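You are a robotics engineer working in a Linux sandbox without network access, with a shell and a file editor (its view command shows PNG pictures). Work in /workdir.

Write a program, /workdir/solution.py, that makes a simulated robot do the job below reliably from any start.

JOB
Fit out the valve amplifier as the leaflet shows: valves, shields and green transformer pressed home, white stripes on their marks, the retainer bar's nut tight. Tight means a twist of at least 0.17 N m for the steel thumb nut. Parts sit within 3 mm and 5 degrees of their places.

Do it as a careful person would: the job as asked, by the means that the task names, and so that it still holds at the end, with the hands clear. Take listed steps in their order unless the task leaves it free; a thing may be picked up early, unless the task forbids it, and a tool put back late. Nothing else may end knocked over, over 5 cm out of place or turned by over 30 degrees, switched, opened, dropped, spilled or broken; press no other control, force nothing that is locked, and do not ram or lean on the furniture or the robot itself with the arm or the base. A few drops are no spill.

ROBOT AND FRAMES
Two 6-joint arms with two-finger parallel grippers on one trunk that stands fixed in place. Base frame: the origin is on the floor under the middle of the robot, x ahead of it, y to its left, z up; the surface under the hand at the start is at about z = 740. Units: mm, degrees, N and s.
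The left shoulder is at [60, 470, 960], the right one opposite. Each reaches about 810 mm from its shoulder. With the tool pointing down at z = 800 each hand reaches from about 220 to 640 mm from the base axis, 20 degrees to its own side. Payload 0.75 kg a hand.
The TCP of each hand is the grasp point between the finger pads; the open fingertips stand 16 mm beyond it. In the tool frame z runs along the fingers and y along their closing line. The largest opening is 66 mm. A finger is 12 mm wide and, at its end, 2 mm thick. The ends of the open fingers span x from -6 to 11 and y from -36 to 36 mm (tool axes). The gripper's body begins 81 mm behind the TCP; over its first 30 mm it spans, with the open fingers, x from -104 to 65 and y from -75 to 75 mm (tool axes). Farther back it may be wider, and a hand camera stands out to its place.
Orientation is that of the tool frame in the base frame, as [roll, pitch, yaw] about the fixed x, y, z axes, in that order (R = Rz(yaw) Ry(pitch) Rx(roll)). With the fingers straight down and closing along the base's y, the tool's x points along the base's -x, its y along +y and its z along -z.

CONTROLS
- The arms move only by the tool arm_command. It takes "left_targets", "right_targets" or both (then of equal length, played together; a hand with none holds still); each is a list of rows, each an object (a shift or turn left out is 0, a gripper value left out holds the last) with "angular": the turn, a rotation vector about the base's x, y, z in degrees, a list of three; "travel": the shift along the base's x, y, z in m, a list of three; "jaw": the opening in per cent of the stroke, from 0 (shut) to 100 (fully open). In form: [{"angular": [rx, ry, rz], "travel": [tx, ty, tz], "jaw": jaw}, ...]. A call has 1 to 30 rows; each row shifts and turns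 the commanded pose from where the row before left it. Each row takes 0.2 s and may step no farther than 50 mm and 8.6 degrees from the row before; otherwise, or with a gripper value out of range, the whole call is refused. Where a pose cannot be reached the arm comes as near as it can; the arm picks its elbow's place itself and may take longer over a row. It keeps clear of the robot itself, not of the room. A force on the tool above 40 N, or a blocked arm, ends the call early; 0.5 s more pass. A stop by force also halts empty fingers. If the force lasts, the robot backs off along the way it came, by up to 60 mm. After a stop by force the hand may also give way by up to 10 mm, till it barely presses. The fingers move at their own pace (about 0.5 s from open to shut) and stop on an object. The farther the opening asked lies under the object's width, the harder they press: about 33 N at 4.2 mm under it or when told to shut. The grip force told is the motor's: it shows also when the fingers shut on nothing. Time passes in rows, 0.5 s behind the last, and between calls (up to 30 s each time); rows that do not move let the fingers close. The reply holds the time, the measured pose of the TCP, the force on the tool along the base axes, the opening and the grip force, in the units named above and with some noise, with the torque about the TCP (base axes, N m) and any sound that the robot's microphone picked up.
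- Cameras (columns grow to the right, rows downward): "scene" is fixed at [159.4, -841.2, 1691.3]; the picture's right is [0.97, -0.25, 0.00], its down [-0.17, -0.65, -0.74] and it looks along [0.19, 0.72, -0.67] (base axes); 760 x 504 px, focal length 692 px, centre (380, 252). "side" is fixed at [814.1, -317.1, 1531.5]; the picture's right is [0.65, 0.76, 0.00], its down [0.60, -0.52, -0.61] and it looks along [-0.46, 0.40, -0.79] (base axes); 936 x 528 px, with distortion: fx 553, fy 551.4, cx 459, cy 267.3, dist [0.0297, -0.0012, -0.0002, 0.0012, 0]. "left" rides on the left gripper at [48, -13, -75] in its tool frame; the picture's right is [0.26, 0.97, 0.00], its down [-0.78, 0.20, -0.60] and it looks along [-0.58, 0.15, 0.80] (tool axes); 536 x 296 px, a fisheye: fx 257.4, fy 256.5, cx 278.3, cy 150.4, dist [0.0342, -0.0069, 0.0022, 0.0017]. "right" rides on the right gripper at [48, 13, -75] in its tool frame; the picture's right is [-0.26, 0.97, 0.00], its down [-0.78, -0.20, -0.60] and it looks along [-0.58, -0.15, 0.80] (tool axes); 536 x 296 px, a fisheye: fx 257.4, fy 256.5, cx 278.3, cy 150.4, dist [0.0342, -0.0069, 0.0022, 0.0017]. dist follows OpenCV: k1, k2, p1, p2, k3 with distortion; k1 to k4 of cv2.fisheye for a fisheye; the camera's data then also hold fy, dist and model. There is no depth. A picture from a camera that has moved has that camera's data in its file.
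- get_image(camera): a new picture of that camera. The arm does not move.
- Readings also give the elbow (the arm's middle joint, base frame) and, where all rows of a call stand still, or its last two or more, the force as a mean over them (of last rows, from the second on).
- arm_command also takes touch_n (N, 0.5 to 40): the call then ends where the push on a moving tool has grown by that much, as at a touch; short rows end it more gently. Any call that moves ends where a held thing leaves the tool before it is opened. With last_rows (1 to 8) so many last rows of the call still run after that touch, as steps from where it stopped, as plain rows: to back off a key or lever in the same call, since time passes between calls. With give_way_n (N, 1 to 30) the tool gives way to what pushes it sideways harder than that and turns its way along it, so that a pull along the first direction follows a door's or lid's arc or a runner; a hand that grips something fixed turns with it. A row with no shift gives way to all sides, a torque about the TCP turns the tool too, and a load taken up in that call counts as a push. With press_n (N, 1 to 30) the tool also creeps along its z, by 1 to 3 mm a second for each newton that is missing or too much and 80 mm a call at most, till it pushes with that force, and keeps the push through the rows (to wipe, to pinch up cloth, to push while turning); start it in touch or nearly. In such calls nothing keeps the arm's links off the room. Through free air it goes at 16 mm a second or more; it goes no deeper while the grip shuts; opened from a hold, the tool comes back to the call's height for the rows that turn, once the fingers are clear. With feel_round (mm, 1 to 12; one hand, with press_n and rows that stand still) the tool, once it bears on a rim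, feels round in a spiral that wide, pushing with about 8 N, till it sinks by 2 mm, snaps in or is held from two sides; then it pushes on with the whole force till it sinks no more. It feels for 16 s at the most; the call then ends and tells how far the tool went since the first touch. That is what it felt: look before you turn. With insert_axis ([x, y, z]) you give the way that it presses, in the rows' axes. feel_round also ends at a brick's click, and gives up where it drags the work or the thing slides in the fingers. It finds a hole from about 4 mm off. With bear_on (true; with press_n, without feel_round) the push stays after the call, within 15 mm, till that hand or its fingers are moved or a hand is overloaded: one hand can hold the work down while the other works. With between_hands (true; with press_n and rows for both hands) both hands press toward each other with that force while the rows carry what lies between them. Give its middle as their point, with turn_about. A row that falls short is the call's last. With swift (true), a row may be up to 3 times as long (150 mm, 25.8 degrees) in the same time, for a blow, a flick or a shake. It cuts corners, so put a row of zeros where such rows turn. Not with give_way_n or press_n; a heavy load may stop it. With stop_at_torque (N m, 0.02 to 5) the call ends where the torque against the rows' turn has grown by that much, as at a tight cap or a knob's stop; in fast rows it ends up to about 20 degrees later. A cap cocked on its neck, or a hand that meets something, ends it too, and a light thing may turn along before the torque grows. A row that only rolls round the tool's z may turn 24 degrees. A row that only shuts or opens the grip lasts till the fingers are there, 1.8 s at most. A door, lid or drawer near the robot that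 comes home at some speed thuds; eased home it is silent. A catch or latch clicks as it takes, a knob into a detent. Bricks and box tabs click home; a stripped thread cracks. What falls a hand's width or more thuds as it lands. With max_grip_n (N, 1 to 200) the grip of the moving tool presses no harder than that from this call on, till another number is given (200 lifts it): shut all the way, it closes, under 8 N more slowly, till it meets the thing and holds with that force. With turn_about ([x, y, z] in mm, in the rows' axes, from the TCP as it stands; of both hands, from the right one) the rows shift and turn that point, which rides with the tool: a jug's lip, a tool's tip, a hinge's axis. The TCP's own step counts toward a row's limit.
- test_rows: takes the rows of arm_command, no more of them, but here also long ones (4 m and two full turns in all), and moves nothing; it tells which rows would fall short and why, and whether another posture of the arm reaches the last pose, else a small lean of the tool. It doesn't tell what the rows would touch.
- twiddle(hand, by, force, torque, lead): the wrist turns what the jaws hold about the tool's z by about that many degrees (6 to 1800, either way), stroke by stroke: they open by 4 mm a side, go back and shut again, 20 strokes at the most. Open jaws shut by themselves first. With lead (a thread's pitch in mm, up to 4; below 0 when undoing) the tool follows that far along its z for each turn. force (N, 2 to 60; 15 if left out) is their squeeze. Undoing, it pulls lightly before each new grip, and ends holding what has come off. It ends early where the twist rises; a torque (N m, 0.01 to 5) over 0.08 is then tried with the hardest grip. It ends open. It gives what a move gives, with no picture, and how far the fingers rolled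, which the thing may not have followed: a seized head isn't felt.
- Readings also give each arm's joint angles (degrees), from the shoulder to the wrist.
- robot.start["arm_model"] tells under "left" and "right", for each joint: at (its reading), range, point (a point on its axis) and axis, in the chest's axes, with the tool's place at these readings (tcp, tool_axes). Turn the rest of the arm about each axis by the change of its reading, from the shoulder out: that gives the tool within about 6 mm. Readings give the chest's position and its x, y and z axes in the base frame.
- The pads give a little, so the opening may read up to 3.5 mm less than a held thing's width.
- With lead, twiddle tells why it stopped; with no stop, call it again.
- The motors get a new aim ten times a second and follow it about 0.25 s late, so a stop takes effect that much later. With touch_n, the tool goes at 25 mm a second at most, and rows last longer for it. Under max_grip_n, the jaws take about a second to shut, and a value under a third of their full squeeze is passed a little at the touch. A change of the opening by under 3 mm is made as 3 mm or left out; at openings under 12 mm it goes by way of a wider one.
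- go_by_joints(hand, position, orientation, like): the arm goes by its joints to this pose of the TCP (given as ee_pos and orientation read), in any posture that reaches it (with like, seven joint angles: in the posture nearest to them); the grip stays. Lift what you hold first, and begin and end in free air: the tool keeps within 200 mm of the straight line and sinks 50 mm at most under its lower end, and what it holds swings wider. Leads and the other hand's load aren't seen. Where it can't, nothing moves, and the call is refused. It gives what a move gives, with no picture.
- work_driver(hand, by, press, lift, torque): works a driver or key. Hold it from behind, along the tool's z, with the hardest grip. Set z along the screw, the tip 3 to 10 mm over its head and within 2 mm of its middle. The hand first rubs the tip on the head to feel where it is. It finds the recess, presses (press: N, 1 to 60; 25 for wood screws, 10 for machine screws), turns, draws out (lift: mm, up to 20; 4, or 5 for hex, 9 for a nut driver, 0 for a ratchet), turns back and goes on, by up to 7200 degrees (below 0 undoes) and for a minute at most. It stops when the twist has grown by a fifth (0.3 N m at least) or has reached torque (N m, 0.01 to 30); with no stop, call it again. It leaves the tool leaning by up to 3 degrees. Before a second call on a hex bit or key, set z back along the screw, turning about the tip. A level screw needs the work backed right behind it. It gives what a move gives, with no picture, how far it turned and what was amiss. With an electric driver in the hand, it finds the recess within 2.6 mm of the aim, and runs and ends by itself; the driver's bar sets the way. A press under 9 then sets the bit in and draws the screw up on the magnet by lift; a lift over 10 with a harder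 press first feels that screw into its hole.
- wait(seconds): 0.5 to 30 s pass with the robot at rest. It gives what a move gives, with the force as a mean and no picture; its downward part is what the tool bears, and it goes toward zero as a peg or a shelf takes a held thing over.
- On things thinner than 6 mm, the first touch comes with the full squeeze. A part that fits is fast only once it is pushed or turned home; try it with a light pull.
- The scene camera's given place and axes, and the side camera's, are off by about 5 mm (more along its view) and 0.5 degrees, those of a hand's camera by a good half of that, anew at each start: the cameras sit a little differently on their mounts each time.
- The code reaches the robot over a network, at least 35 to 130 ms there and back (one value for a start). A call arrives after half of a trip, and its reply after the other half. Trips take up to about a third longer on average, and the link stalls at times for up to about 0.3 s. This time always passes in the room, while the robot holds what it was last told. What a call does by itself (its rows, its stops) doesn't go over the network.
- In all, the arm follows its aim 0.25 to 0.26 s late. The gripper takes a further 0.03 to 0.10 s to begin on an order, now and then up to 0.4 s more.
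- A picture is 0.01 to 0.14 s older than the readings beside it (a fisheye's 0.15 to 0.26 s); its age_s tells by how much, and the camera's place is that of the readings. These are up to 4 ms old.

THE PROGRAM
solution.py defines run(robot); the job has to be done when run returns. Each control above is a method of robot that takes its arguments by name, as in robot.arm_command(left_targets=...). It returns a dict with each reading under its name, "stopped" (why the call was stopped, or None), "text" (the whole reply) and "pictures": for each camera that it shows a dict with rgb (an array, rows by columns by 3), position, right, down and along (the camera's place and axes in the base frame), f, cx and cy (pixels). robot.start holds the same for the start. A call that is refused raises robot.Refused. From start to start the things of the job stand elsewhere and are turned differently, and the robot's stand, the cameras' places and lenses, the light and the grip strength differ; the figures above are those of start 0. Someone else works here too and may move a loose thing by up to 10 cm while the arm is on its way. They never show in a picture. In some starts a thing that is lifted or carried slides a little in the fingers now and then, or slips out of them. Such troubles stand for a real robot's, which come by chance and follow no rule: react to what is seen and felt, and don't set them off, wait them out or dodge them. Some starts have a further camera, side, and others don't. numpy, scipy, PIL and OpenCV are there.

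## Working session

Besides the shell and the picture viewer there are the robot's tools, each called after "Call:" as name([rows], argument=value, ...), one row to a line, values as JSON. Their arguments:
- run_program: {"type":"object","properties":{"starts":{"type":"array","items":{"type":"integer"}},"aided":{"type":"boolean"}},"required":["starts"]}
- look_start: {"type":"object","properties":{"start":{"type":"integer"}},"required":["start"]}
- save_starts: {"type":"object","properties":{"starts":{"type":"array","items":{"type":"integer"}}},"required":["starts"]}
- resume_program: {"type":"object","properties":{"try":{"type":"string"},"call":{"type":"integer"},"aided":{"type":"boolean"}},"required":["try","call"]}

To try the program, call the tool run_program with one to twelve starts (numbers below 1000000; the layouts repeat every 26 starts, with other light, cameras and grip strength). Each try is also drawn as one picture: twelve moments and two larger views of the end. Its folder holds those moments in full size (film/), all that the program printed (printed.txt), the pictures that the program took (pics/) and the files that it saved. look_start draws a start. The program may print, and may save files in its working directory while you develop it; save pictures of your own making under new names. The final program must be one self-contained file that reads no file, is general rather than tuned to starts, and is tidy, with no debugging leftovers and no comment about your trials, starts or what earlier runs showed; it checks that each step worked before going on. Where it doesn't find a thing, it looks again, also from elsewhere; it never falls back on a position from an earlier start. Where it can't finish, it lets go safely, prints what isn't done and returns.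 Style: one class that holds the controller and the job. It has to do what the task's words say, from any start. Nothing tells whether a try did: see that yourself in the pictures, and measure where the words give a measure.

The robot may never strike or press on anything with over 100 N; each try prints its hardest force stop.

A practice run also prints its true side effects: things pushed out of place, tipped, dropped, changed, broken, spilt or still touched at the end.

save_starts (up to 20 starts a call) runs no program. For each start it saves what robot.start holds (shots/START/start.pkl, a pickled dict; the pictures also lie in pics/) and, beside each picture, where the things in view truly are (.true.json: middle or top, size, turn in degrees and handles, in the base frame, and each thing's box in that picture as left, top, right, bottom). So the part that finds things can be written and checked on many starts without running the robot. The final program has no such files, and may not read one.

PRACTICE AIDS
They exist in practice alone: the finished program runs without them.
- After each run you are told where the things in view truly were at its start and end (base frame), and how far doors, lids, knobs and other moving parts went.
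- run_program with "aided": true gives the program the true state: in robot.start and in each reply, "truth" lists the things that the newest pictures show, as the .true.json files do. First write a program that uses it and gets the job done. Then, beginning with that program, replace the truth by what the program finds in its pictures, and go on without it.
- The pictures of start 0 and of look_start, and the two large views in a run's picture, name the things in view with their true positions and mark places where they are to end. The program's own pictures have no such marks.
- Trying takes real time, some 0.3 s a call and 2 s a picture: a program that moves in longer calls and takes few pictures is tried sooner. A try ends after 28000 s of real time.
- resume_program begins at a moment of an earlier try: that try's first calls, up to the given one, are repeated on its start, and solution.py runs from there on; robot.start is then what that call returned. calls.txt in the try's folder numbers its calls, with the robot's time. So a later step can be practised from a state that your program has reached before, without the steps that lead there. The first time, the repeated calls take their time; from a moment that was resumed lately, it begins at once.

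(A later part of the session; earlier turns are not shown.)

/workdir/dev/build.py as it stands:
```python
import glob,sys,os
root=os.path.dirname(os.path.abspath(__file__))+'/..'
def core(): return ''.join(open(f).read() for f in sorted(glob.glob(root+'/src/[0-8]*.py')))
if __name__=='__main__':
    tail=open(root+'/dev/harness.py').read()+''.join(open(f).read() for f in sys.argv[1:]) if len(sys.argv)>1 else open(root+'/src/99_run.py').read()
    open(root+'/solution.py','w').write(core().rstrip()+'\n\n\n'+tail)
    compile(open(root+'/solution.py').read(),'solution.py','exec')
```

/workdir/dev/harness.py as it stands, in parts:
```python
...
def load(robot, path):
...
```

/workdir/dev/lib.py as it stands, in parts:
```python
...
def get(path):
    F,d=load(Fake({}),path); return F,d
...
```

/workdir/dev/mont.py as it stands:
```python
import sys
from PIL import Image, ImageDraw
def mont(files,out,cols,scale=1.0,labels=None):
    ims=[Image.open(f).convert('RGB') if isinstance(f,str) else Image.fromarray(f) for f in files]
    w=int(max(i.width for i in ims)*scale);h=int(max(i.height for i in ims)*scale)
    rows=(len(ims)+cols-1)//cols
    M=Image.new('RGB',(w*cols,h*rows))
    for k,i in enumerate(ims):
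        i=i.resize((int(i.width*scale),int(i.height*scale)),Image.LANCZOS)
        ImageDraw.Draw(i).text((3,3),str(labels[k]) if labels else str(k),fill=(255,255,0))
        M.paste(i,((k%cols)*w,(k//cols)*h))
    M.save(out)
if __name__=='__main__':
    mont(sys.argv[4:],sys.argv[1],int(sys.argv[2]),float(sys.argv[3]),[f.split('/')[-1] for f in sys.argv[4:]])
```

View /tmp/m.png

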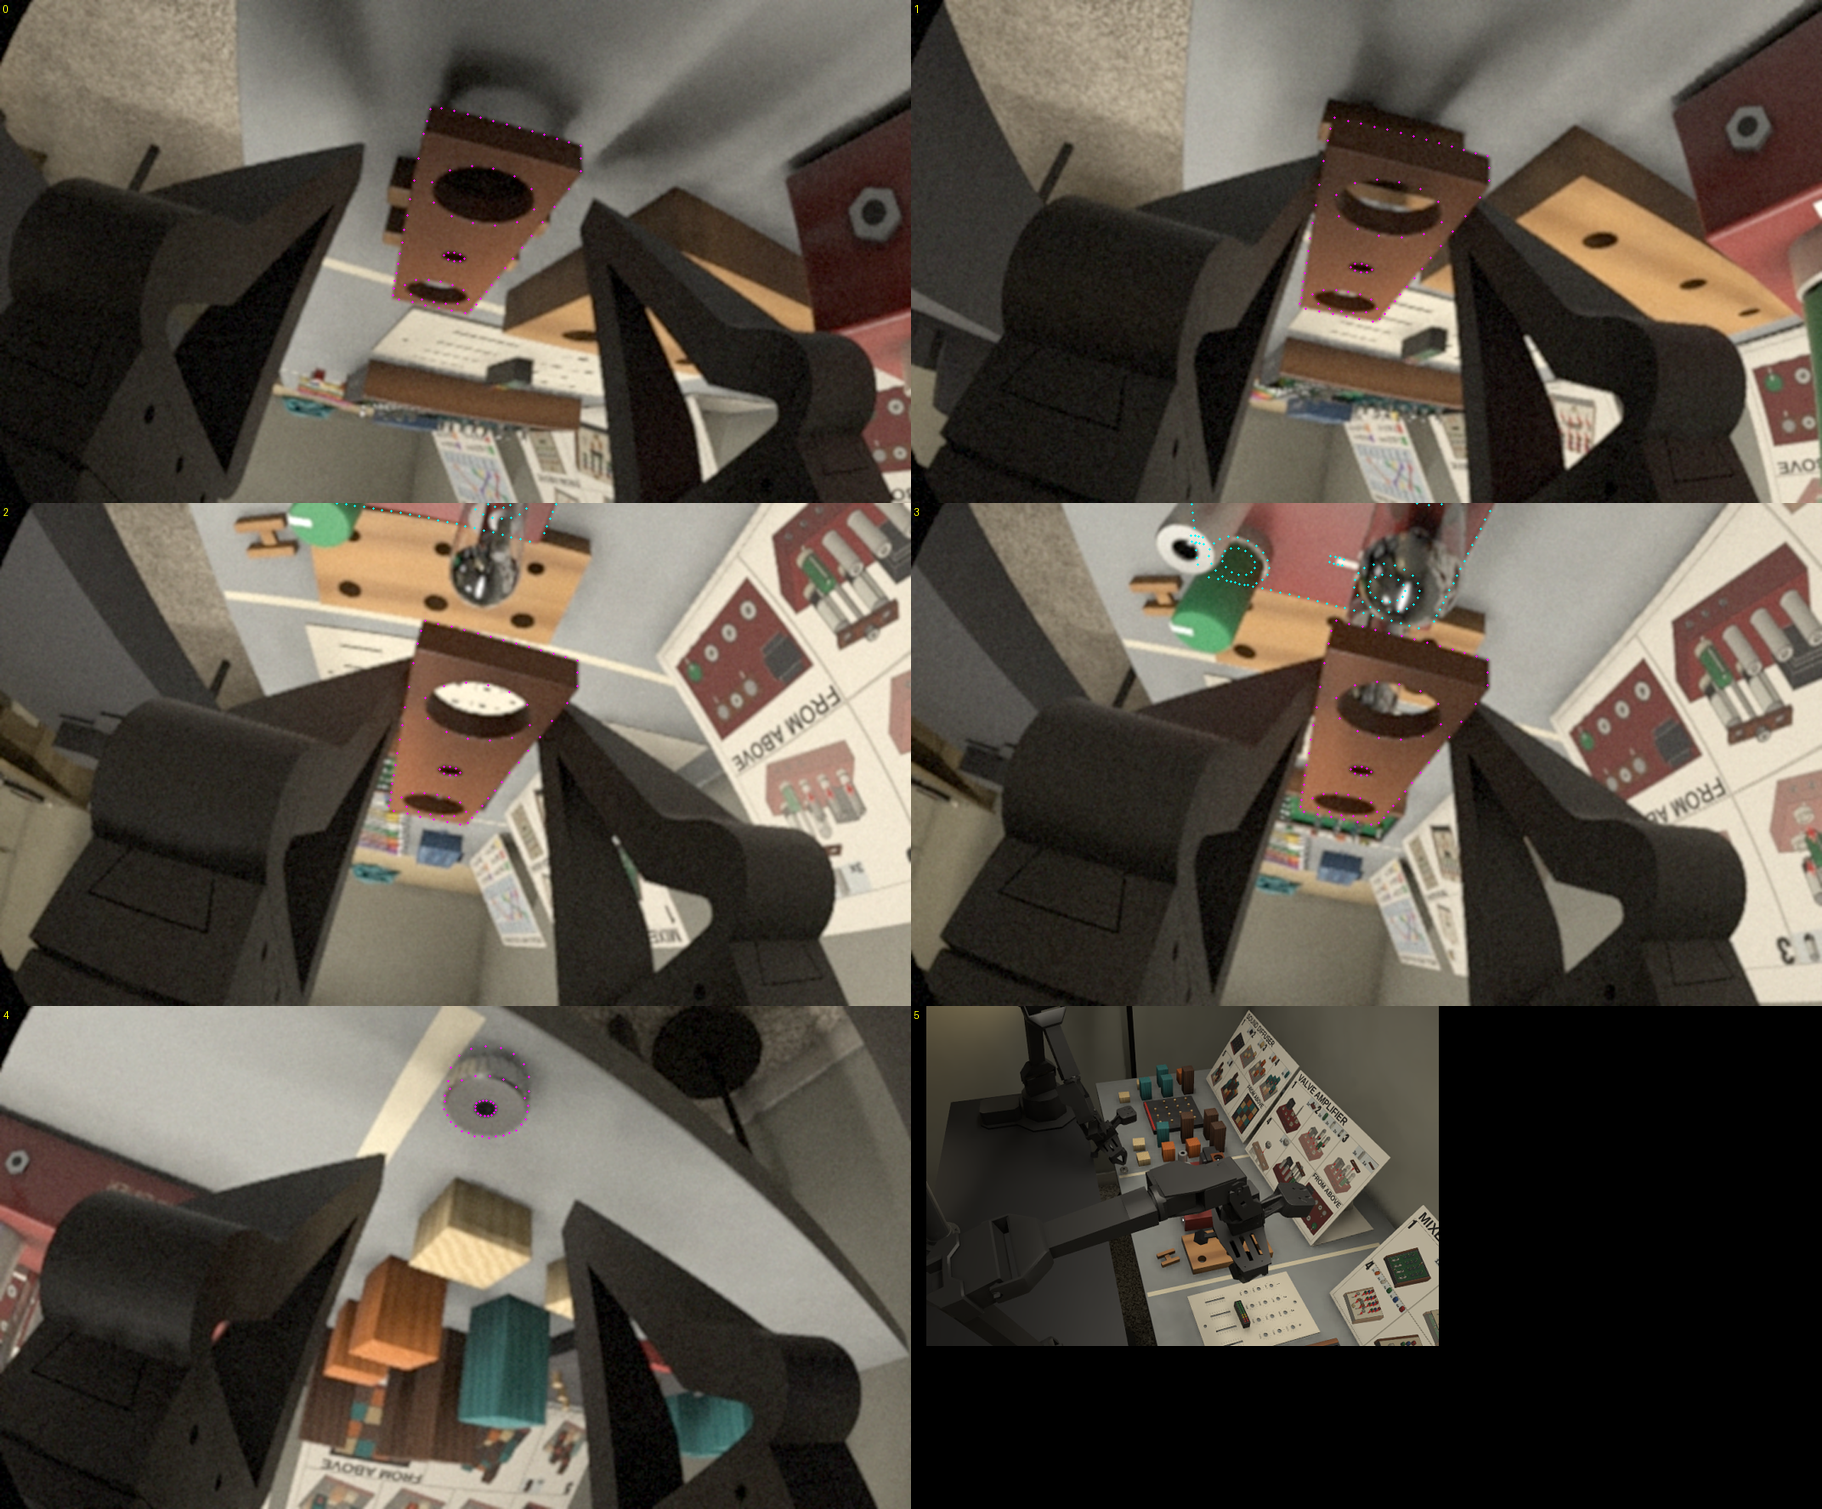

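```bash
cd /workdir/dev; python3 - <<'EOF'
from lib import *
F,d=get('/workdir/runs/038_start0/m2.pkl')
for n,name,kw,r in d['log']:
    if name=='arm_command' and n in (582,585,590): print(n,r['text'][:900]); print([np.round(np.array(x['travel'])*1000,1).tolist() for x in kw['left_targets']][-4:])
s=pickle.load(open('/workdir/shots/0/start.pkl','rb')); print(s['arm_model']['left'])
EOF
grep -l "fell short\|falls short\|short" /workdir/runs/0[23]*/printed.txt | head
```

```text
582 t: 899.5
left_ee_pos: [257.4, 220.3, 799.0]
left_orientation: [177.8, 26.5, -171.8]
left_force: [1.3, -2.5, 4.9]
left_torque: [0.32, -0.08, 0.19]
left_gripper_width: 47.8
left_gripper_force: 0.0
left_joint angles: [67.8, 15.2, 0.0, 133.5, -47.4, 36.8, 116.5]
left_elbow: [111.1, 343.8, 1234.0]
left hand out of reach, approached as far as the arm can: row 26 (row 26: the arm would meet the robot's body; short by 18.0 mm and 0.0 degrees)
right_ee_pos: [369.3, -425.6, 1089.8]
right_orientation: [177.5, 12.6, 179.4]
right_force: [-0.4, 1.2, 0.4]
right_torque: [0.04, 0.01, 0.03]
right_gripper_width: 44.2
right_gripper_force: 0.0
right_joint angles: [7.7, -17.0, 0.0, 103.1, 0.7, 81.2, 8.0]
right_elbow: [28.8, -474.0, 1263.9]
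left joints allow a turn about the tool's z of: [0.0, -40.0]
chest position: [0.1, -0.0, 960.0]
chest axes: [[1.0, 0.0, 0.0], [0.0, 1.0, 0.0], [0.0, 0.0, 1.0]]
[[-1.1, -0.1, -25.8], [-1.2, -0.0, -25.8], [0.0, 0.0, 0.0], [0.0, 0.0, 0.0]]
585 t: 901.2
left_ee_pos: [257.2, 220.2, 797.8]
left_orientation: [177.8, 26.5, -171.8]
left_force: [2.6, -2.0, 5.5]
left_torque: [0.33, -0.1, 0.19]
left_gripper_width: 47.8
left_gripper_force: 0.0
left_joint angles: [67.8, 15.4, 0.0, 133.6, -47.7, 36.7, 116.9]
left_elbow: [112.2, 343.0, 1232.9]
left hand out of reach, approached as far as the arm can: row 1 (row 1: the arm would meet the robot's body; short by 6.0 mm and 0.0 degrees)
right_ee_pos: [369.3, -425.6, 1089.8]
right_orientation: [177.5, 12.6, 179.4]
right_force: [0.1, -0.6, 0.5]
right_torque: [0.01, 0.02, 0.05]
right_gripper_width: 44.2
right_gripper_force: 0.1
right_joint angles: [7.7, -17.0, 0.0, 103.1, 0.7, 81.2, 8.0]
right_elbow: [28.8, -474.0, 1263.9]
left joints allow a turn about the tool's z of: [0.0, -40.0]
chest position: [0.1, -0.0, 960.0]
chest axes: [[1.0, 0.0, 0.0], [0.0, 1.0, 0.0], [0.0, 0.0, 1.0]]
[[-0.4, -0.3, -5.4], [-0.5, -0.1, -5.5], [0.0, 0.0, 0.0], [0.0, 0.0, 0.0]]
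590 t: 905.0
left_ee_pos: [256.4, 220.9, 797.2]
left_orientation: [177.6, 26.5, -171.9]
left_force: [-0.1, -1.4, 3.9]
left_torque: [0.22, -0.07, 0.15]
left_gripper_width: 47.8
left_gripper_force: 0.2
left_joint angles: [67.9, 15.4, 0.0, 133.7, -47.7, 36.6, 116.9]
left_elbow: [112.2, 343.0, 1232.9]
left hand out of reach, approached as far as the arm can: row 1 (row 1: the arm would meet the robot's body; short by 12.0 mm and 1.0 degrees)
right_ee_pos: [369.3, -425.6, 1089.8]
right_orientation: [177.5, 12.6, 179.4]
right_force: [-0.2, 0.2, -0.2]
right_torque: [0.01, -0.02, -0.03]
right_gripper_width: 44.2
right_gripper_force: 0.1
right_joint angles: [7.7, -17.0, 0.0, 103.1, 0.7, 81.2, 8.0]
right_elbow: [28.8, -474.0, 1263.9]
left joints allow a turn about the tool's z of: [0.0, -40.0]
chest position: [0.1, -0.0, 960.0]
chest axes: [[1.0, 0.0, 0.0], [0.0, 1.0, 0.0], [0.0, 0.0, 1.0]]
[[-0.2, -0.3, -5.1], [-0.2, -0.3, -5.1], [0.0, 0.0, 0.0], [0.0, 0.0, 0.0]]
{'at': [51.3, 13.82, 0.0, 75.04, 0.01, 91.95, 51.22], 'range': [[-175.0, 175.0], [-104.0, 70.0], [0.0, 0.0], [2.0, 178.0], [-175.0, 175.0], [-105.0, 126.0], [-175.0, 175.0]], 'point': [[60.0, 470.0, -48.0], [60.0, 470.0, 0.0], [60.0, 470.0, 0.0], [141.0, 368.9, 277.1], [266.0, 212.9, 281.1], [328.5, 134.9, 283.0], [327.6, 136.0, 178.3]], 'axis': [[0.0, 0.0, -1.0], [0.7804, 0.6253, 0.0], [0.0, 0.0, 0.0], [0.7804, 0.6253, 0.0], [-0.6252, 0.7802, -0.0199], [0.7804, 0.6253, -0.0002], [0.009, -0.0109, 0.9999]], 'slides': [False, False, False, False, False, False, False], 'tcp': [326.8, 137.0, 83.3], 'tool_axes': [[-1.0, 0.0005, 0.0082], [0.0006, 0.9999, 0.0109], [-0.0082, 0.0109, -0.9999]]}
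```

```bash
cd /workdir; ls; wc -l src/* dev/*.py; cat src/00_head.py src/05_init.py src/10_arm.py
```

```text
dev
pics
runs
shots
solution.py
src
start0
   142 src/00_head.py
    14 src/05_init.py
   265 src/10_arm.py
   157 src/20_see.py
   191 src/30_amp.py
   224 src/35_parts.py
    52 src/40_survey.py
    89 src/50_plan.py
   146 src/60_grasp.py
   204 src/70_handle.py
   205 src/75_fit.py
    29 src/80_job.py
    50 dev/ba1.py
    37 dev/ba2.py
    37 dev/ba3.py
    43 dev/ba_amp.py
    59 dev/base.py
     7 dev/build.py
    25 dev/cam.py
     6 dev/e1.py
    15 dev/e10.py
    21 dev/e11.py
    16 dev/e12.py
    22 dev/e13.py
    13 dev/e14.py
    21 dev/e15.py
    24 dev/e16.py
    13 dev/e2.py
    22 dev/e3.py
    20 dev/e4.py
    17 dev/e5.py
     9 dev/e6.py
    14 dev/e7.py
    13 dev/e8.py
    14 dev/e9.py
     9 dev/ed.py
    37 dev/feas.py
    26 dev/feas2.py
    20 dev/fr.py
    17 dev/fr2.py
    13 dev/fr3.py
   235 dev/harness.py
    63 dev/lib.py
    14 dev/mont.py
    26 dev/ortho.py
    13 dev/plan_plot.py
    14 dev/plot.py
    15 dev/reach.py
    29 dev/sag.py
    11 dev/st.py
    11 dev/survey.py
     5 dev/sv.py
    24 dev/sweep.py
     5 dev/t1.py
    17 dev/t10.py
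     8 dev/t11.py
     8 dev/t12.py
    25 dev/t13.py
     7 dev/t14.py
    24 dev/t15.py
     6 dev/t2.py
    12 dev/t3.py
    10 dev/t4.py
    11 dev/t5.py
    11 dev/t6.py
     6 dev/t7.py
    10 dev/t8.py
    18 dev/t9.py
    24 dev/t_amp.py
    19 dev/tips.py
    50 dev/tips2.py
    25 dev/tq.py
    11 dev/tr.py
     9 dev/tr2.py
    10 dev/tr3.py
     4 dev/views.py
    11 dev/vw.py
  3159 total
"""Fits out the valve amplifier with two soft arms and their hand cameras.

Lengths are in mm, angles in degrees.  The arms are calibrated on the amplifier
itself, and all places are kept in that calibrated frame.
"""
import re
from types import SimpleNamespace as Record

import cv2
import numpy as np
from scipy import ndimage
from scipy.spatial.transform import Rotation

SIDES = ("left", "right")
UP = np.array([0.0, 0.0, 1.0])
TABLE = 740.0

# The arms: link lengths, joint ranges, friction band (half, degrees), stiffness (N m a degree),
# sag (degrees for each m of the hand's lever) and the middle of the pads in the tool frame.
UPPER_ARM, FOREARM, HAND, ELBOW_BEND = 305.94, 300.0, 200.0, 11.31
JOINT_LOW = np.array([-165.0, -95.0, 20.0, -160.0, 7.0, -163.0])
JOINT_HIGH = np.array([165.0, 69.3, 168.0, 160.0, 118.0, 163.0])
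FRICTION = np.array([0.14, 1.02, 0.41, 0.17, 0.18, 0.17])
STIFFNESS = np.array([2.5, 2.6, 6.0, 0.6, 0.8, 0.5])
RUN_UP = np.array([0.6, 0.0, 0.0, 1.2, 1.2, 0.0])
SHOULDER_ZERO = 0.3
SAG = np.array([0.0, 2.06, 0.57, 3.0, 2.6, 0.0])
PAD = np.array([3.0, 0.0, 6.0])
STROKE = 66.0

# Outline of a fingertip as its camera sees it, in tool axes, y from the pad.
FINGER_OUTLINE = np.array([[13.7, 14.45, -12.0], [7.7, 3.45, 16.0], [7.7, 0.0, 16.0], [-1.5, 0.0, 16.0], [-14.6, 3.6, -20.0]])
# Cross sections of a finger: z, x from and to, y from and to.
FINGER_SECTIONS = np.array([[16, -2, 10, 0, 2], [0, -8, 12, 1, 8], [-20, -17, 17, 3, 18], [-45, -27, 29, 5, 25], [-66, -20, 20, 6, 25]], float)
# The rest of the hand as boxes: x, y and z from and to.
HAND_BOXES = [(-20, 20, -76, 76, -95, -68), (-38, 20, -27, 27, -130, -95), (-112, -55, -30, 30, -130, -90), (-55, -38, -20, 20, -130, -105),
              (20, 62, -24, 24, -92, -70), (-30, 30, -30, 30, -215, -130)]

# The amplifier in its own frame: x along the rows of sockets, the marks point to -y.
DECK, DECK_HALF, RIM = 790.0, np.array([111.7, 74.5]), 802.0
SOCKETS = {"green": [(80.0, -41.0)], "large": [(74.0, 41.0), (0.0, 41.0)], "small": [(26.0, -41.0), (-26.0, -41.0), (-78.0, -41.0)]}
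RINGS = {"green": (9.8, 17.5), "large": (9.8, 17.5), "small": (6.3, 11.7)}
POST, POST_SHOULDER, POST_TOP = (37.0, 41.0), 884.0, 905.0
PITCH, NUT_RUN = 1.0, 6.0
MAINS, MAINS_HALF, MAINS_TOP = (-77.0, 41.0), (31.0, 28.0), 850.0

# The parts: radius, height, where the pads may take them (along the heading, above the foot),
# how far along the fingers, and the height of the foot at home.
SHAPES = {
    "small": Record(radius=10.4, height=56.0, grips=[(0, 27), (0, 35), (0, 43)], depth=6.0, home=795.5),
    "large": Record(radius=16.5, height=95.0, grips=[(0, 44), (0, 59), (0, 74)], depth=6.0, home=791.5),
    "green": Record(radius=16.5, height=61.0, grips=[(0, 30), (0, 42), (0, 54)], depth=6.0, home=791.5),
    "shield": Record(radius=14.0, height=66.0, grips=[(0, 32), (0, 45), (0, 58)], depth=6.0, home=790.0),
    "bar": Record(radius=17.0, height=8.0, grips=[(-36, 5), (-45, 5), (36, 5)], depth=12.0, home=POST_SHOULDER),
    "nut": Record(radius=12.0, height=14.0, grips=[(0, 10.0)], depth=12.0, home=POST_SHOULDER + 8.0),
}
NAMES = {"small": "small valve", "large": "large valve", "green": "green transformer", "shield": "shield", "bar": "retainer bar", "nut": "thumb nut"}
COUNTS = {"green": 1, "large": 2, "small": 3, "shield": 3, "bar": 1, "nut": 1}
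BAR_HALF, BAY_HALF = 56.0, 215.0
FIELD_LOW, FIELD_STEP, FIELD_SIZE = np.array([200.0, -640.0, TABLE]), 6.0, (100, 210, 28)
LEANS, TURN_STEP, OPENING = np.arange(-60.0, 76.0, 5.0), 7.5, 11.0
TURNED = ("green", "large", "nut")


class Trouble(Exception):
    """A step did not work out; the message says which."""


def spin(axis, angle):
    """Rotation matrix about the x (0), y (1) or z (2) axis; angle may be an array."""
    angle = np.radians(angle)
    i, j = (axis + 1) % 3, (axis + 2) % 3
    matrix = np.zeros(np.shape(angle) + (3, 3))
    matrix[..., axis, axis] = 1.0
    matrix[..., i, i] = matrix[..., j, j] = np.cos(angle)
    matrix[..., j, i] = np.sin(angle)
    matrix[..., i, j] = -np.sin(angle)
    return matrix


def twist(vector):
    return cv2.Rodrigues(np.radians(np.asarray(vector, float)))[0]


def untwist(matrix):
    return Rotation.from_matrix(matrix).as_rotvec(degrees=True)


def attitude(heading, lean):
    """Tool axes with the fingers level with each other, pointing `lean` away from straight down."""
    return spin(2, heading) @ spin(1, -np.asarray(lean, float)) @ np.diag([-1.0, 1.0, -1.0])


def wrap(angle):
    return (angle + 180.0) % 360.0 - 180.0


def unit(vectors):
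    return vectors / (np.linalg.norm(vectors, axis=-1, keepdims=True) + 1e-12)


def bearing(vector):
    return np.degrees(np.arctan2(vector[..., 1], vector[..., 0]))


def compass(angle):
    angle = np.radians(angle)
    return np.stack([np.cos(angle), np.sin(angle), np.zeros_like(angle)], -1)


def rings(*circles, at=0.0):
    """Points on level circles, each given by its radius and height."""
    return np.vstack([radius * compass(np.arange(0.0, 360.0, 7.5)) + (at, 0.0, z) for radius, z in circles])


def slab(half_x, half_y, *heights):
    return np.array([(x, y, z) for x in (-half_x, half_x) for y in (-half_y, half_y) for z in heights])


# How the things look, as convex pieces: points, the layer that is higher inside, edge points, slack in mm.
LOOKS = {
    "small": [(rings((10.1, 43.5), (7.5, 49.5), (1.5, 53.0)), "-light", 20, 0.1), (rings((6.5, 17.0), (6.5, 43.0)), "-light", 24, 1.0)],
    "large": [(rings((16.5, 11.0), (16.5, 31.0)), "-light", 24, 0.1), (rings((9.5, 31.0), (9.5, 79.0)), "-light", 16, 2.0),
              (rings(*((15.5 * np.cos(a), 79.0 + 15.5 * np.sin(a)) for a in np.linspace(0.0, 1.5, 9))), "-light", 24, 0.1)],
    "green": [(rings((16.5, 11.0), (16.5, 61.0)), "green", 48, 0.1)],
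    "shield": [(rings((13.8, 0.0), (13.8, 64.5), (12.3, 66.0)), "any", 32, 0.2), (rings((12.3, 66.0)), "any", 16, 0.2), (rings((5.65, 66.0)), "-light", 24, 0.0)],
    "nut": [(rings((12.0, 0.0), (12.0, 14.0)), "any", 20, 0.3), (rings((11.7, 14.0)), "any", 16, 0.3), (rings((3.0, 14.0)), "-light", 16, 0.1)],
    "bar": [(slab(BAR_HALF, 17.0, 0.0, 8.0), "warm", 48, 0.1), (rings((13.0, 8.0), at=-37.0), "any", 12, 0.1),
            (rings((13.0, 8.0), at=37.0), "any", 12, 0.1), (rings((3.3, 8.0)), "-light", 8, 0.1)],
    "rack": [(slab(105.0, 55.0, 0.0, 22.0), "warm", 64, 0.5)],
}
# The stripes on the keyed parts: radii, heights, degrees to clear ground beside them, and how squarely they must be seen.
STRIPES = {"large": [(16.7, np.linspace(14.0, 28.0, 6), 13, 0.4), (16.0, np.linspace(48.0, 72.0, 6), 11, 0.9)],
           "green": [(16.7, np.linspace(20.0, 56.0, 6), 13, 0.4), (np.linspace(9.0, 14.0, 6), 61.0, 22, 0.35)]}
# What gives a thing away: the height of a spot on its axis, a layer, its least value there, and the step of the search.
TELLTALES = {"small": (33.0, "-light", 0.17, 2.5), "large": (22.0, "-light", 0.25, 3.0), "green": (40.0, "green", 0.25, 4.0),
             "shield": (66.0, "-light", 0.3, 2.5), "nut": (14.0, "-light", 0.2, 1.5), "bar": (8.0, "warm", 0.4, 4.0), "rack": (22.0, "warm", 0.55, 8.0)}


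class Fitter:
    """The controller and the job."""

    def __init__(self, robot):
        self.robot = robot
        self.arms = {side: self.make_arm(side) for side in SIDES}
        self.sounds = []
        self.take_readings(robot.start)
        self.middle = 0.0
        self.amp = None
        self.sightings = []
        self.parts, self.fixtures, self.back = [], [], 700.0
        self.front, self.field, self.outlines = 240.0, np.full(FIELD_SIZE, 99.0, np.float32), {}
        self.body = self.body_cloud()
        for arm in self.arms.values():
            arm.grey = np.full(3, 140.0, np.float32)

    # ---------------------------------------------------------------- kinematics

    def make_arm(self, side):
        return Record(side=side, sign=-1.0 if side == "left" else 1.0,
                      shoulder=np.array([60.0, 470.0 if side == "left" else -470.0, 960.0]),
                      error=np.zeros(15), mount=None, tips=[], slid=np.zeros(6), aim=None, joints=None, gap=STROKE, holds=None, view=None)

    @staticmethod
    def forward(arm, joints):
        """Tool place and axes, and a point and the axis of each joint."""
        axes, place, points, directions = np.eye(3), arm.shoulder, [], []
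        links = ((0, 0, 0), (60.0, 0, 300.0), (0, 0, FOREARM), (0, 0, 0), (0, 0, 0), (0, 0, HAND))
        for angle, axis, link in zip(joints, (2, 1, 1, 2, 1, 2), links):
            sign = arm.sign if axis == 2 else 1.0
            points.append(place)
            directions.append(sign * axes[:, axis])
            axes = axes @ spin(axis, sign * angle)
            place = place + axes @ link
        return place, axes, np.array(points), np.array(directions)

    @staticmethod
    def inverse(arm, place, axes, near=None):
        """Joint angles for one tool pose or many, with the wrist turned as `near` has it, and the stretch."""
        wrist = place - axes[..., 2] * HAND - arm.shoulder
        stretch = np.linalg.norm(wrist, axis=-1)
        span = np.minimum(stretch, UPPER_ARM + FOREARM - 0.01)
        lift = np.degrees(np.arccos((UPPER_ARM ** 2 + span ** 2 - FOREARM ** 2) / (2 * UPPER_ARM * span)))
        bend = np.degrees(np.arccos((span ** 2 - UPPER_ARM ** 2 - FOREARM ** 2) / (2 * UPPER_ARM * FOREARM)))
        shoulder = np.degrees(np.arccos(wrist[..., 2] / stretch)) - lift - ELBOW_BEND
        elbow = bend + ELBOW_BEND
        rest = np.swapaxes(spin(2, bearing(wrist)) @ spin(1, shoulder + elbow), -1, -2) @ axes
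        roll = arm.sign * bearing(rest[..., 2])
        pitch = np.degrees(np.arccos(np.clip(rest[..., 2, 2], -1, 1)))
        turn = arm.sign * np.degrees(np.arctan2(rest[..., 2, 1], -rest[..., 2, 0]))
        flip = np.abs(wrap(roll - (0.0 if near is None else near[3]))) > (135.0 if near is None else 90.0)
        joints = [arm.sign * bearing(wrist), shoulder, elbow, wrap(roll + 180 * flip), np.where(flip, -pitch, pitch), wrap(turn + 180 * flip)]
        return np.stack(joints, -1), stretch

    def levers(self, arm, joints):
        """How far the weight of the hand bears on the shoulder, elbow and wrist, in m beyond the usual."""
        place, _, points, directions = self.forward(arm, joints)
        lever = -np.cross(directions, place - points)[:, 2] / 1000.0
        return lever[[1, 2, 4]] - (0.55, 0.35, 0.08)

    def offsets(self, arm, joints):
        """What the joints truly stand at, less what they read."""
        offsets = arm.error[:6].copy()
        offsets[[1, 2, 4]] += arm.error[6:9] * self.levers(arm, joints)
        return offsets

    def tool_pose(self, arm, joints=None):
        joints = arm.joints if joints is None else joints
        return self.forward(arm, joints + self.offsets(arm, joints))[:2]

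    def joints_for(self, arm, place, axes, near=None):
        joints = self.inverse(arm, place, axes, near)[0]
        return joints - self.offsets(arm, joints - arm.error[:6])

    # ---------------------------------------------------------------- motion

    def take_readings(self, reply):
        for arm in self.arms.values():
            read = np.delete(np.array(reply[arm.side + "_joint angles"], float), 2)
            axes = Rotation.from_euler("xyz", reply[arm.side + "_orientation"], degrees=True).as_matrix()
            fine = self.inverse(arm, np.array(reply[arm.side + "_ee_pos"], float), axes, read)[0]
            arm.joints = fine if np.abs(fine - read).max() < 2.0 else read
            arm.gap = reply[arm.side + "_gripper_width"]
            arm.aim = arm.joints if arm.aim is None else arm.aim
        self.reply = reply
        self.sounds += re.findall("snap|pop", " ".join(re.findall("heard.*", reply.get("text", ""))))

    def commanded(self, arm, aim):
        """The pose to ask for, so that the joints aim at these angles in spite of their sag."""
        place, axes, points, directions = self.forward(arm, aim)
        sag = -SAG * np.cross(directions, place - 80.0 * axes[:, 2] - points)[:, 2] / 1000.0
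        sag[1] -= 1.78 * np.cross(directions[1], points[2] - points[1])[2] / 1000.0
        return self.forward(arm, aim - sag)[:2]

    def send(self, arm, aims, jaw=None, rest=0, **options):
        """Carries the motors' aim through these joint angles; tells why the arm stopped early, if so."""
        rows, aim = [], arm.aim
        before = self.commanded(arm, aim)
        for aim in aims:
            after = self.commanded(arm, aim)
            shift, turn = after[0] - before[0], untwist(after[1] @ before[1].T)
            parts = int(max(np.linalg.norm(shift) / 49.0, np.linalg.norm(turn) / 8.5)) + 1
            rows += [{"travel": (shift / parts / 1000.0).tolist(), "angular": (turn / parts).tolist()} for _ in range(parts)]
            before, arm.slid = after, np.zeros(6)
        rows += [{"travel": [0.0, 0.0, 0.0]} for _ in range(rest)]
        if jaw is not None:
            rows[0]["jaw"] = float(np.clip(100.0 * jaw / STROKE, 0.0, 100.0))
        for first in range(0, len(rows), 30):
            self.take_readings(self.robot.arm_command(**{arm.side + "_targets": rows[first:first + 30]}, **options))
            if self.reply["stopped"]:
                arm.aim = arm.joints
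                return self.reply["stopped"]
        arm.aim = aim
        return None

    def follow(self, arm, path, **options):
        """Moves through these joint angles in free air, leading each joint by its friction."""
        self.feel_shoulder(arm)
        start = last = arm.joints
        lead = np.where(arm.slid != 0, arm.slid, np.clip(arm.aim - start, -FRICTION, FRICTION))
        arm.aim, aims = np.where(np.arange(6) == 1, arm.aim, start + lead), []
        for joints in path:
            moves = np.abs(joints - last) > (0.02, 0.06, 0.06, 0.06, 0.06, 0.1)
            lead = np.where(moves, np.sign(joints - last) * FRICTION, lead)
            last = np.where(moves, joints, last)
            aims.append(last + lead)
        stopped = self.send(arm, aims, **options)
        if stopped:
            raise Trouble(f"the {arm.side} arm was stopped: {stopped}")
        arm.slid = lead * ((np.abs(arm.joints - start) > 0.3) & (np.sign(arm.joints - start) == np.sign(lead)))

    def straight(self, arm, place, axes, step=20.0, start=None):
        """Joint angles along a straight line of the tool."""
        joints = arm.joints if start is None else start
        here, now = self.tool_pose(arm, joints)
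        turn = untwist(axes @ now.T)
        count = int(max(np.linalg.norm(place - here) / step, np.linalg.norm(turn) / 6.0)) + 1
        path = []
        for share in np.arange(1, count + 1) / count:
            joints = self.joints_for(arm, here + share * (place - here), twist(share * turn) @ now, joints)
            path.append(joints)
        return path

    def swing(self, arm, goal, start=None):
        """Joint angles from here to a goal, all joints together, easing in and out."""
        start = arm.joints if start is None else start
        way = np.linalg.norm(self.forward(arm, goal)[0] - self.forward(arm, start)[0])
        count = int(max(way / 35.0, np.max(np.abs(goal - start) / (5, 5, 7, 10, 7, 9)))) + 2
        shares = np.arange(1, count + 1) / count
        return [start + (goal - start) * share for share in shares - 0.06 * np.sin(2 * np.pi * shares)]

    def move(self, arm, place, axes, step=20.0, **options):
        self.follow(arm, self.straight(arm, place, axes, step), **options)

    def spot(self, arm, point=PAD):
        """Where a point of the tool frame is now."""
        place, axes = self.tool_pose(arm)
        return place + axes @ point

    def slopes(self, arm, spot):
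        """How far a spot that rides with the hand goes for a degree of each joint."""
        _, _, points, directions = self.forward(arm, arm.joints + self.offsets(arm, arm.joints))
        return np.radians(np.cross(directions, spot - points).T)

    def fine_change(self, arm, spot, shift):
        """Joint changes that shift a spot a little, with the sticky elbow held still."""
        slopes = self.slopes(arm, spot) * (1, 1, 0, 1, 1, 0)
        return np.linalg.solve(slopes.T @ slopes + np.diag([0.05, 0.05, 1, 0.2, 0.05, 1]), slopes.T @ shift)

    def settle(self, arm, point, goal, within=1.2, height=1.8):
        """Brings a point of the tool frame to rest near a goal in free air."""
        for attempt in range(5):
            place, axes = self.tool_pose(arm)
            miss = goal - place - axes @ point
            if np.hypot(*miss[:2]) < within + 0.2 * attempt and abs(miss[2]) < height + 0.2 * attempt:
                return
            if np.linalg.norm(miss) > 5.0:
                self.move(arm, place + miss, axes, 8.0, rest=2)
            else:
                self.follow(arm, [arm.joints + self.fine_change(arm, goal, miss * (0.8, 0.8, abs(miss[2]) > 0.7 * height))], rest=1)

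    def aim_over(self, arm, point, goal):
        """Brings a point to where the shoulder alone leads it down to a goal; as the joints stick, each try takes a run-up."""
        aim = np.where(RUN_UP > 0, arm.joints + FRICTION, arm.aim)
        for attempt in range(9):
            here = self.spot(arm, point)
            slopes = self.slopes(arm, here)
            level = np.eye(3) - np.outer(slopes[:, 1], UP) / slopes[2, 1]
            miss, slopes = level @ (goal - here), level @ slopes * (RUN_UP > 0)
            if np.linalg.norm(miss) < 0.6 + 0.07 * attempt:
                return
            change = np.linalg.solve(slopes.T @ slopes + np.diag([0.5, 1, 1, 0.2, 0.1, 1]), slopes.T @ miss)
            aim = aim + change * (0.5 if attempt else 0.8)
            self.send(arm, [aim - RUN_UP * share for share in (1.0, 0.5, 0.0)], rest=1)

    def set_jaw(self, arm, gap, rest=3):
        self.send(arm, [], jaw=gap, rest=rest)

    # ---------------------------------------------------------------- touch

    def bearing_on(self, arm, spot, joints, force):
        """The aim at which the arm, held at these angles, pushes down on a spot with this force."""
        torques = np.degrees(self.slopes(arm, spot)).T @ (-UP * force) / 1000.0
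        return joints + torques / STIFFNESS + FRICTION * (0, 1, 0, 0, 0, 0)

    def relax(self, arm, push=0.0):
        """Takes the strain off the arm, but for this share of the shoulder's friction, downward."""
        self.feel_shoulder(arm)
        aim = arm.joints + push * FRICTION * np.eye(6)[1]
        if np.abs(aim - arm.aim).max() > 0.1:
            self.send(arm, [aim], rest=1)

    def lower(self, arm, point, goal, axes):
        """Lets a point of the hand down to just over a goal in stages; tells whether nothing held it up."""
        while self.spot(arm, point)[2] > goal[2] + 5.0:
            stage = np.append(goal[:2], max(self.spot(arm, point)[2] - 15.0, goal[2] + 2.5))
            self.move(arm, stage - axes @ point, axes, 6.0, rest=2)
            if self.spot(arm, point)[2] > stage[2] + 5.0:
                self.relax(arm)
                return False
        return True

    def feel_shoulder(self, arm):
        """Takes from the shoulder's torque how far it trails its aim."""
        place, axes, points, directions = self.forward(arm, arm.joints)
        force = np.array(self.reply.get(arm.side + "_mean force") or self.reply[arm.side + "_force"], float)
        torque = self.reply[arm.side + "_torque"] + np.cross(place - HAND * axes[:, 2] - points[1], force) / 1000.0
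        arm.aim = arm.aim.copy()
        arm.aim[1] = arm.joints[1] + SHOULDER_ZERO - torque @ directions[1] / STIFFNESS[1]

    def touch_down(self, arm, point, goal, steer=True):
        """Lets a point of the hand sink toward a goal with a light push at most; gives the height that is left."""
        step = 5.0
        for _ in range(12):
            here = self.spot(arm, point)
            if here[2] < goal[2] + 0.5:
                break
            self.feel_shoulder(arm)
            if steer:
                change = self.fine_change(arm, here, np.append(np.clip(goal - here, -1.5, 1.5)[:2], -step))
            else:
                change = np.eye(6)[1] * step / -self.slopes(arm, here)[2, 1]
            self.send(arm, [np.where(np.abs(change) > 0.02, arm.joints + change + np.sign(change) * FRICTION, arm.aim)], rest=2)
            if here[2] - self.spot(arm, point)[2] > 0.8:
                step = 5.0
            elif step > 5.0:
                break
            else:
                step = 9.0
        return self.spot(arm, point)[2] - goal[2]

    def seek(self, arm, point, goal, widest):
        """Slides a lightly pressed point round a goal in a widening spiral; tells whether it dropped."""
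        here = self.spot(arm, point)
        base, bias = arm.joints + self.fine_change(arm, here, (goal - here) * (1, 1, 0) - 2.0 * UP), np.zeros(3)
        for first in range(1, int(10 * widest) - 8, 4):
            steps = np.arange(first, first + 4.0)
            spots = (0.8 + 0.1 * steps)[:, None] * compass(30.0 * steps)
            changes = [self.fine_change(arm, here, spot + bias) for spot in spots]
            self.send(arm, [self.bearing_on(arm, here, base + change + 0.8 * np.sign(change) * FRICTION * (1, 0, 0, 1, 1, 0), 2.0) for change in changes])
            if self.spot(arm, point)[2] < here[2] - 2.0:
                return True
            bias = np.clip(bias + 0.4 * (goal + spots[-1] - self.spot(arm, point)) * (1, 1, 0), -3.0, 3.0)
        return False

    def land(self, arm, point, mouth, depth, widest=3.5):
        """Sets a point of the held part down at a mouth and feels for it; gives how far the point has sunk in."""
        self.aim_over(arm, point, mouth)
        self.touch_down(arm, point, mouth - 3.5 * UP, False)
        if self.spot(arm, point)[2] < mouth[2] - 3.0 or self.seek(arm, point, mouth, widest):
            self.touch_down(arm, point, np.append(self.spot(arm, point)[:2], mouth[2] - depth))
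        return mouth[2] - self.spot(arm, point)[2]

    def press(self, arm, point, home):
        """Pushes straight down ever harder till a sound tells that the part is in, or no more is allowed."""
        base, heard = arm.joints, len(self.sounds)
        for force in (6.0, 10.0, 13.0, 16.0, 19.0, 22.0, 25.0, 28.0):
            stopped = self.send(arm, [self.bearing_on(arm, home, base, force)], rest=2)
            miss = self.spot(arm, point) - home
            if self.sounds[heard:] or stopped or miss[2] < -7.0 or np.hypot(*miss[:2]) > 7.0:
                break
```

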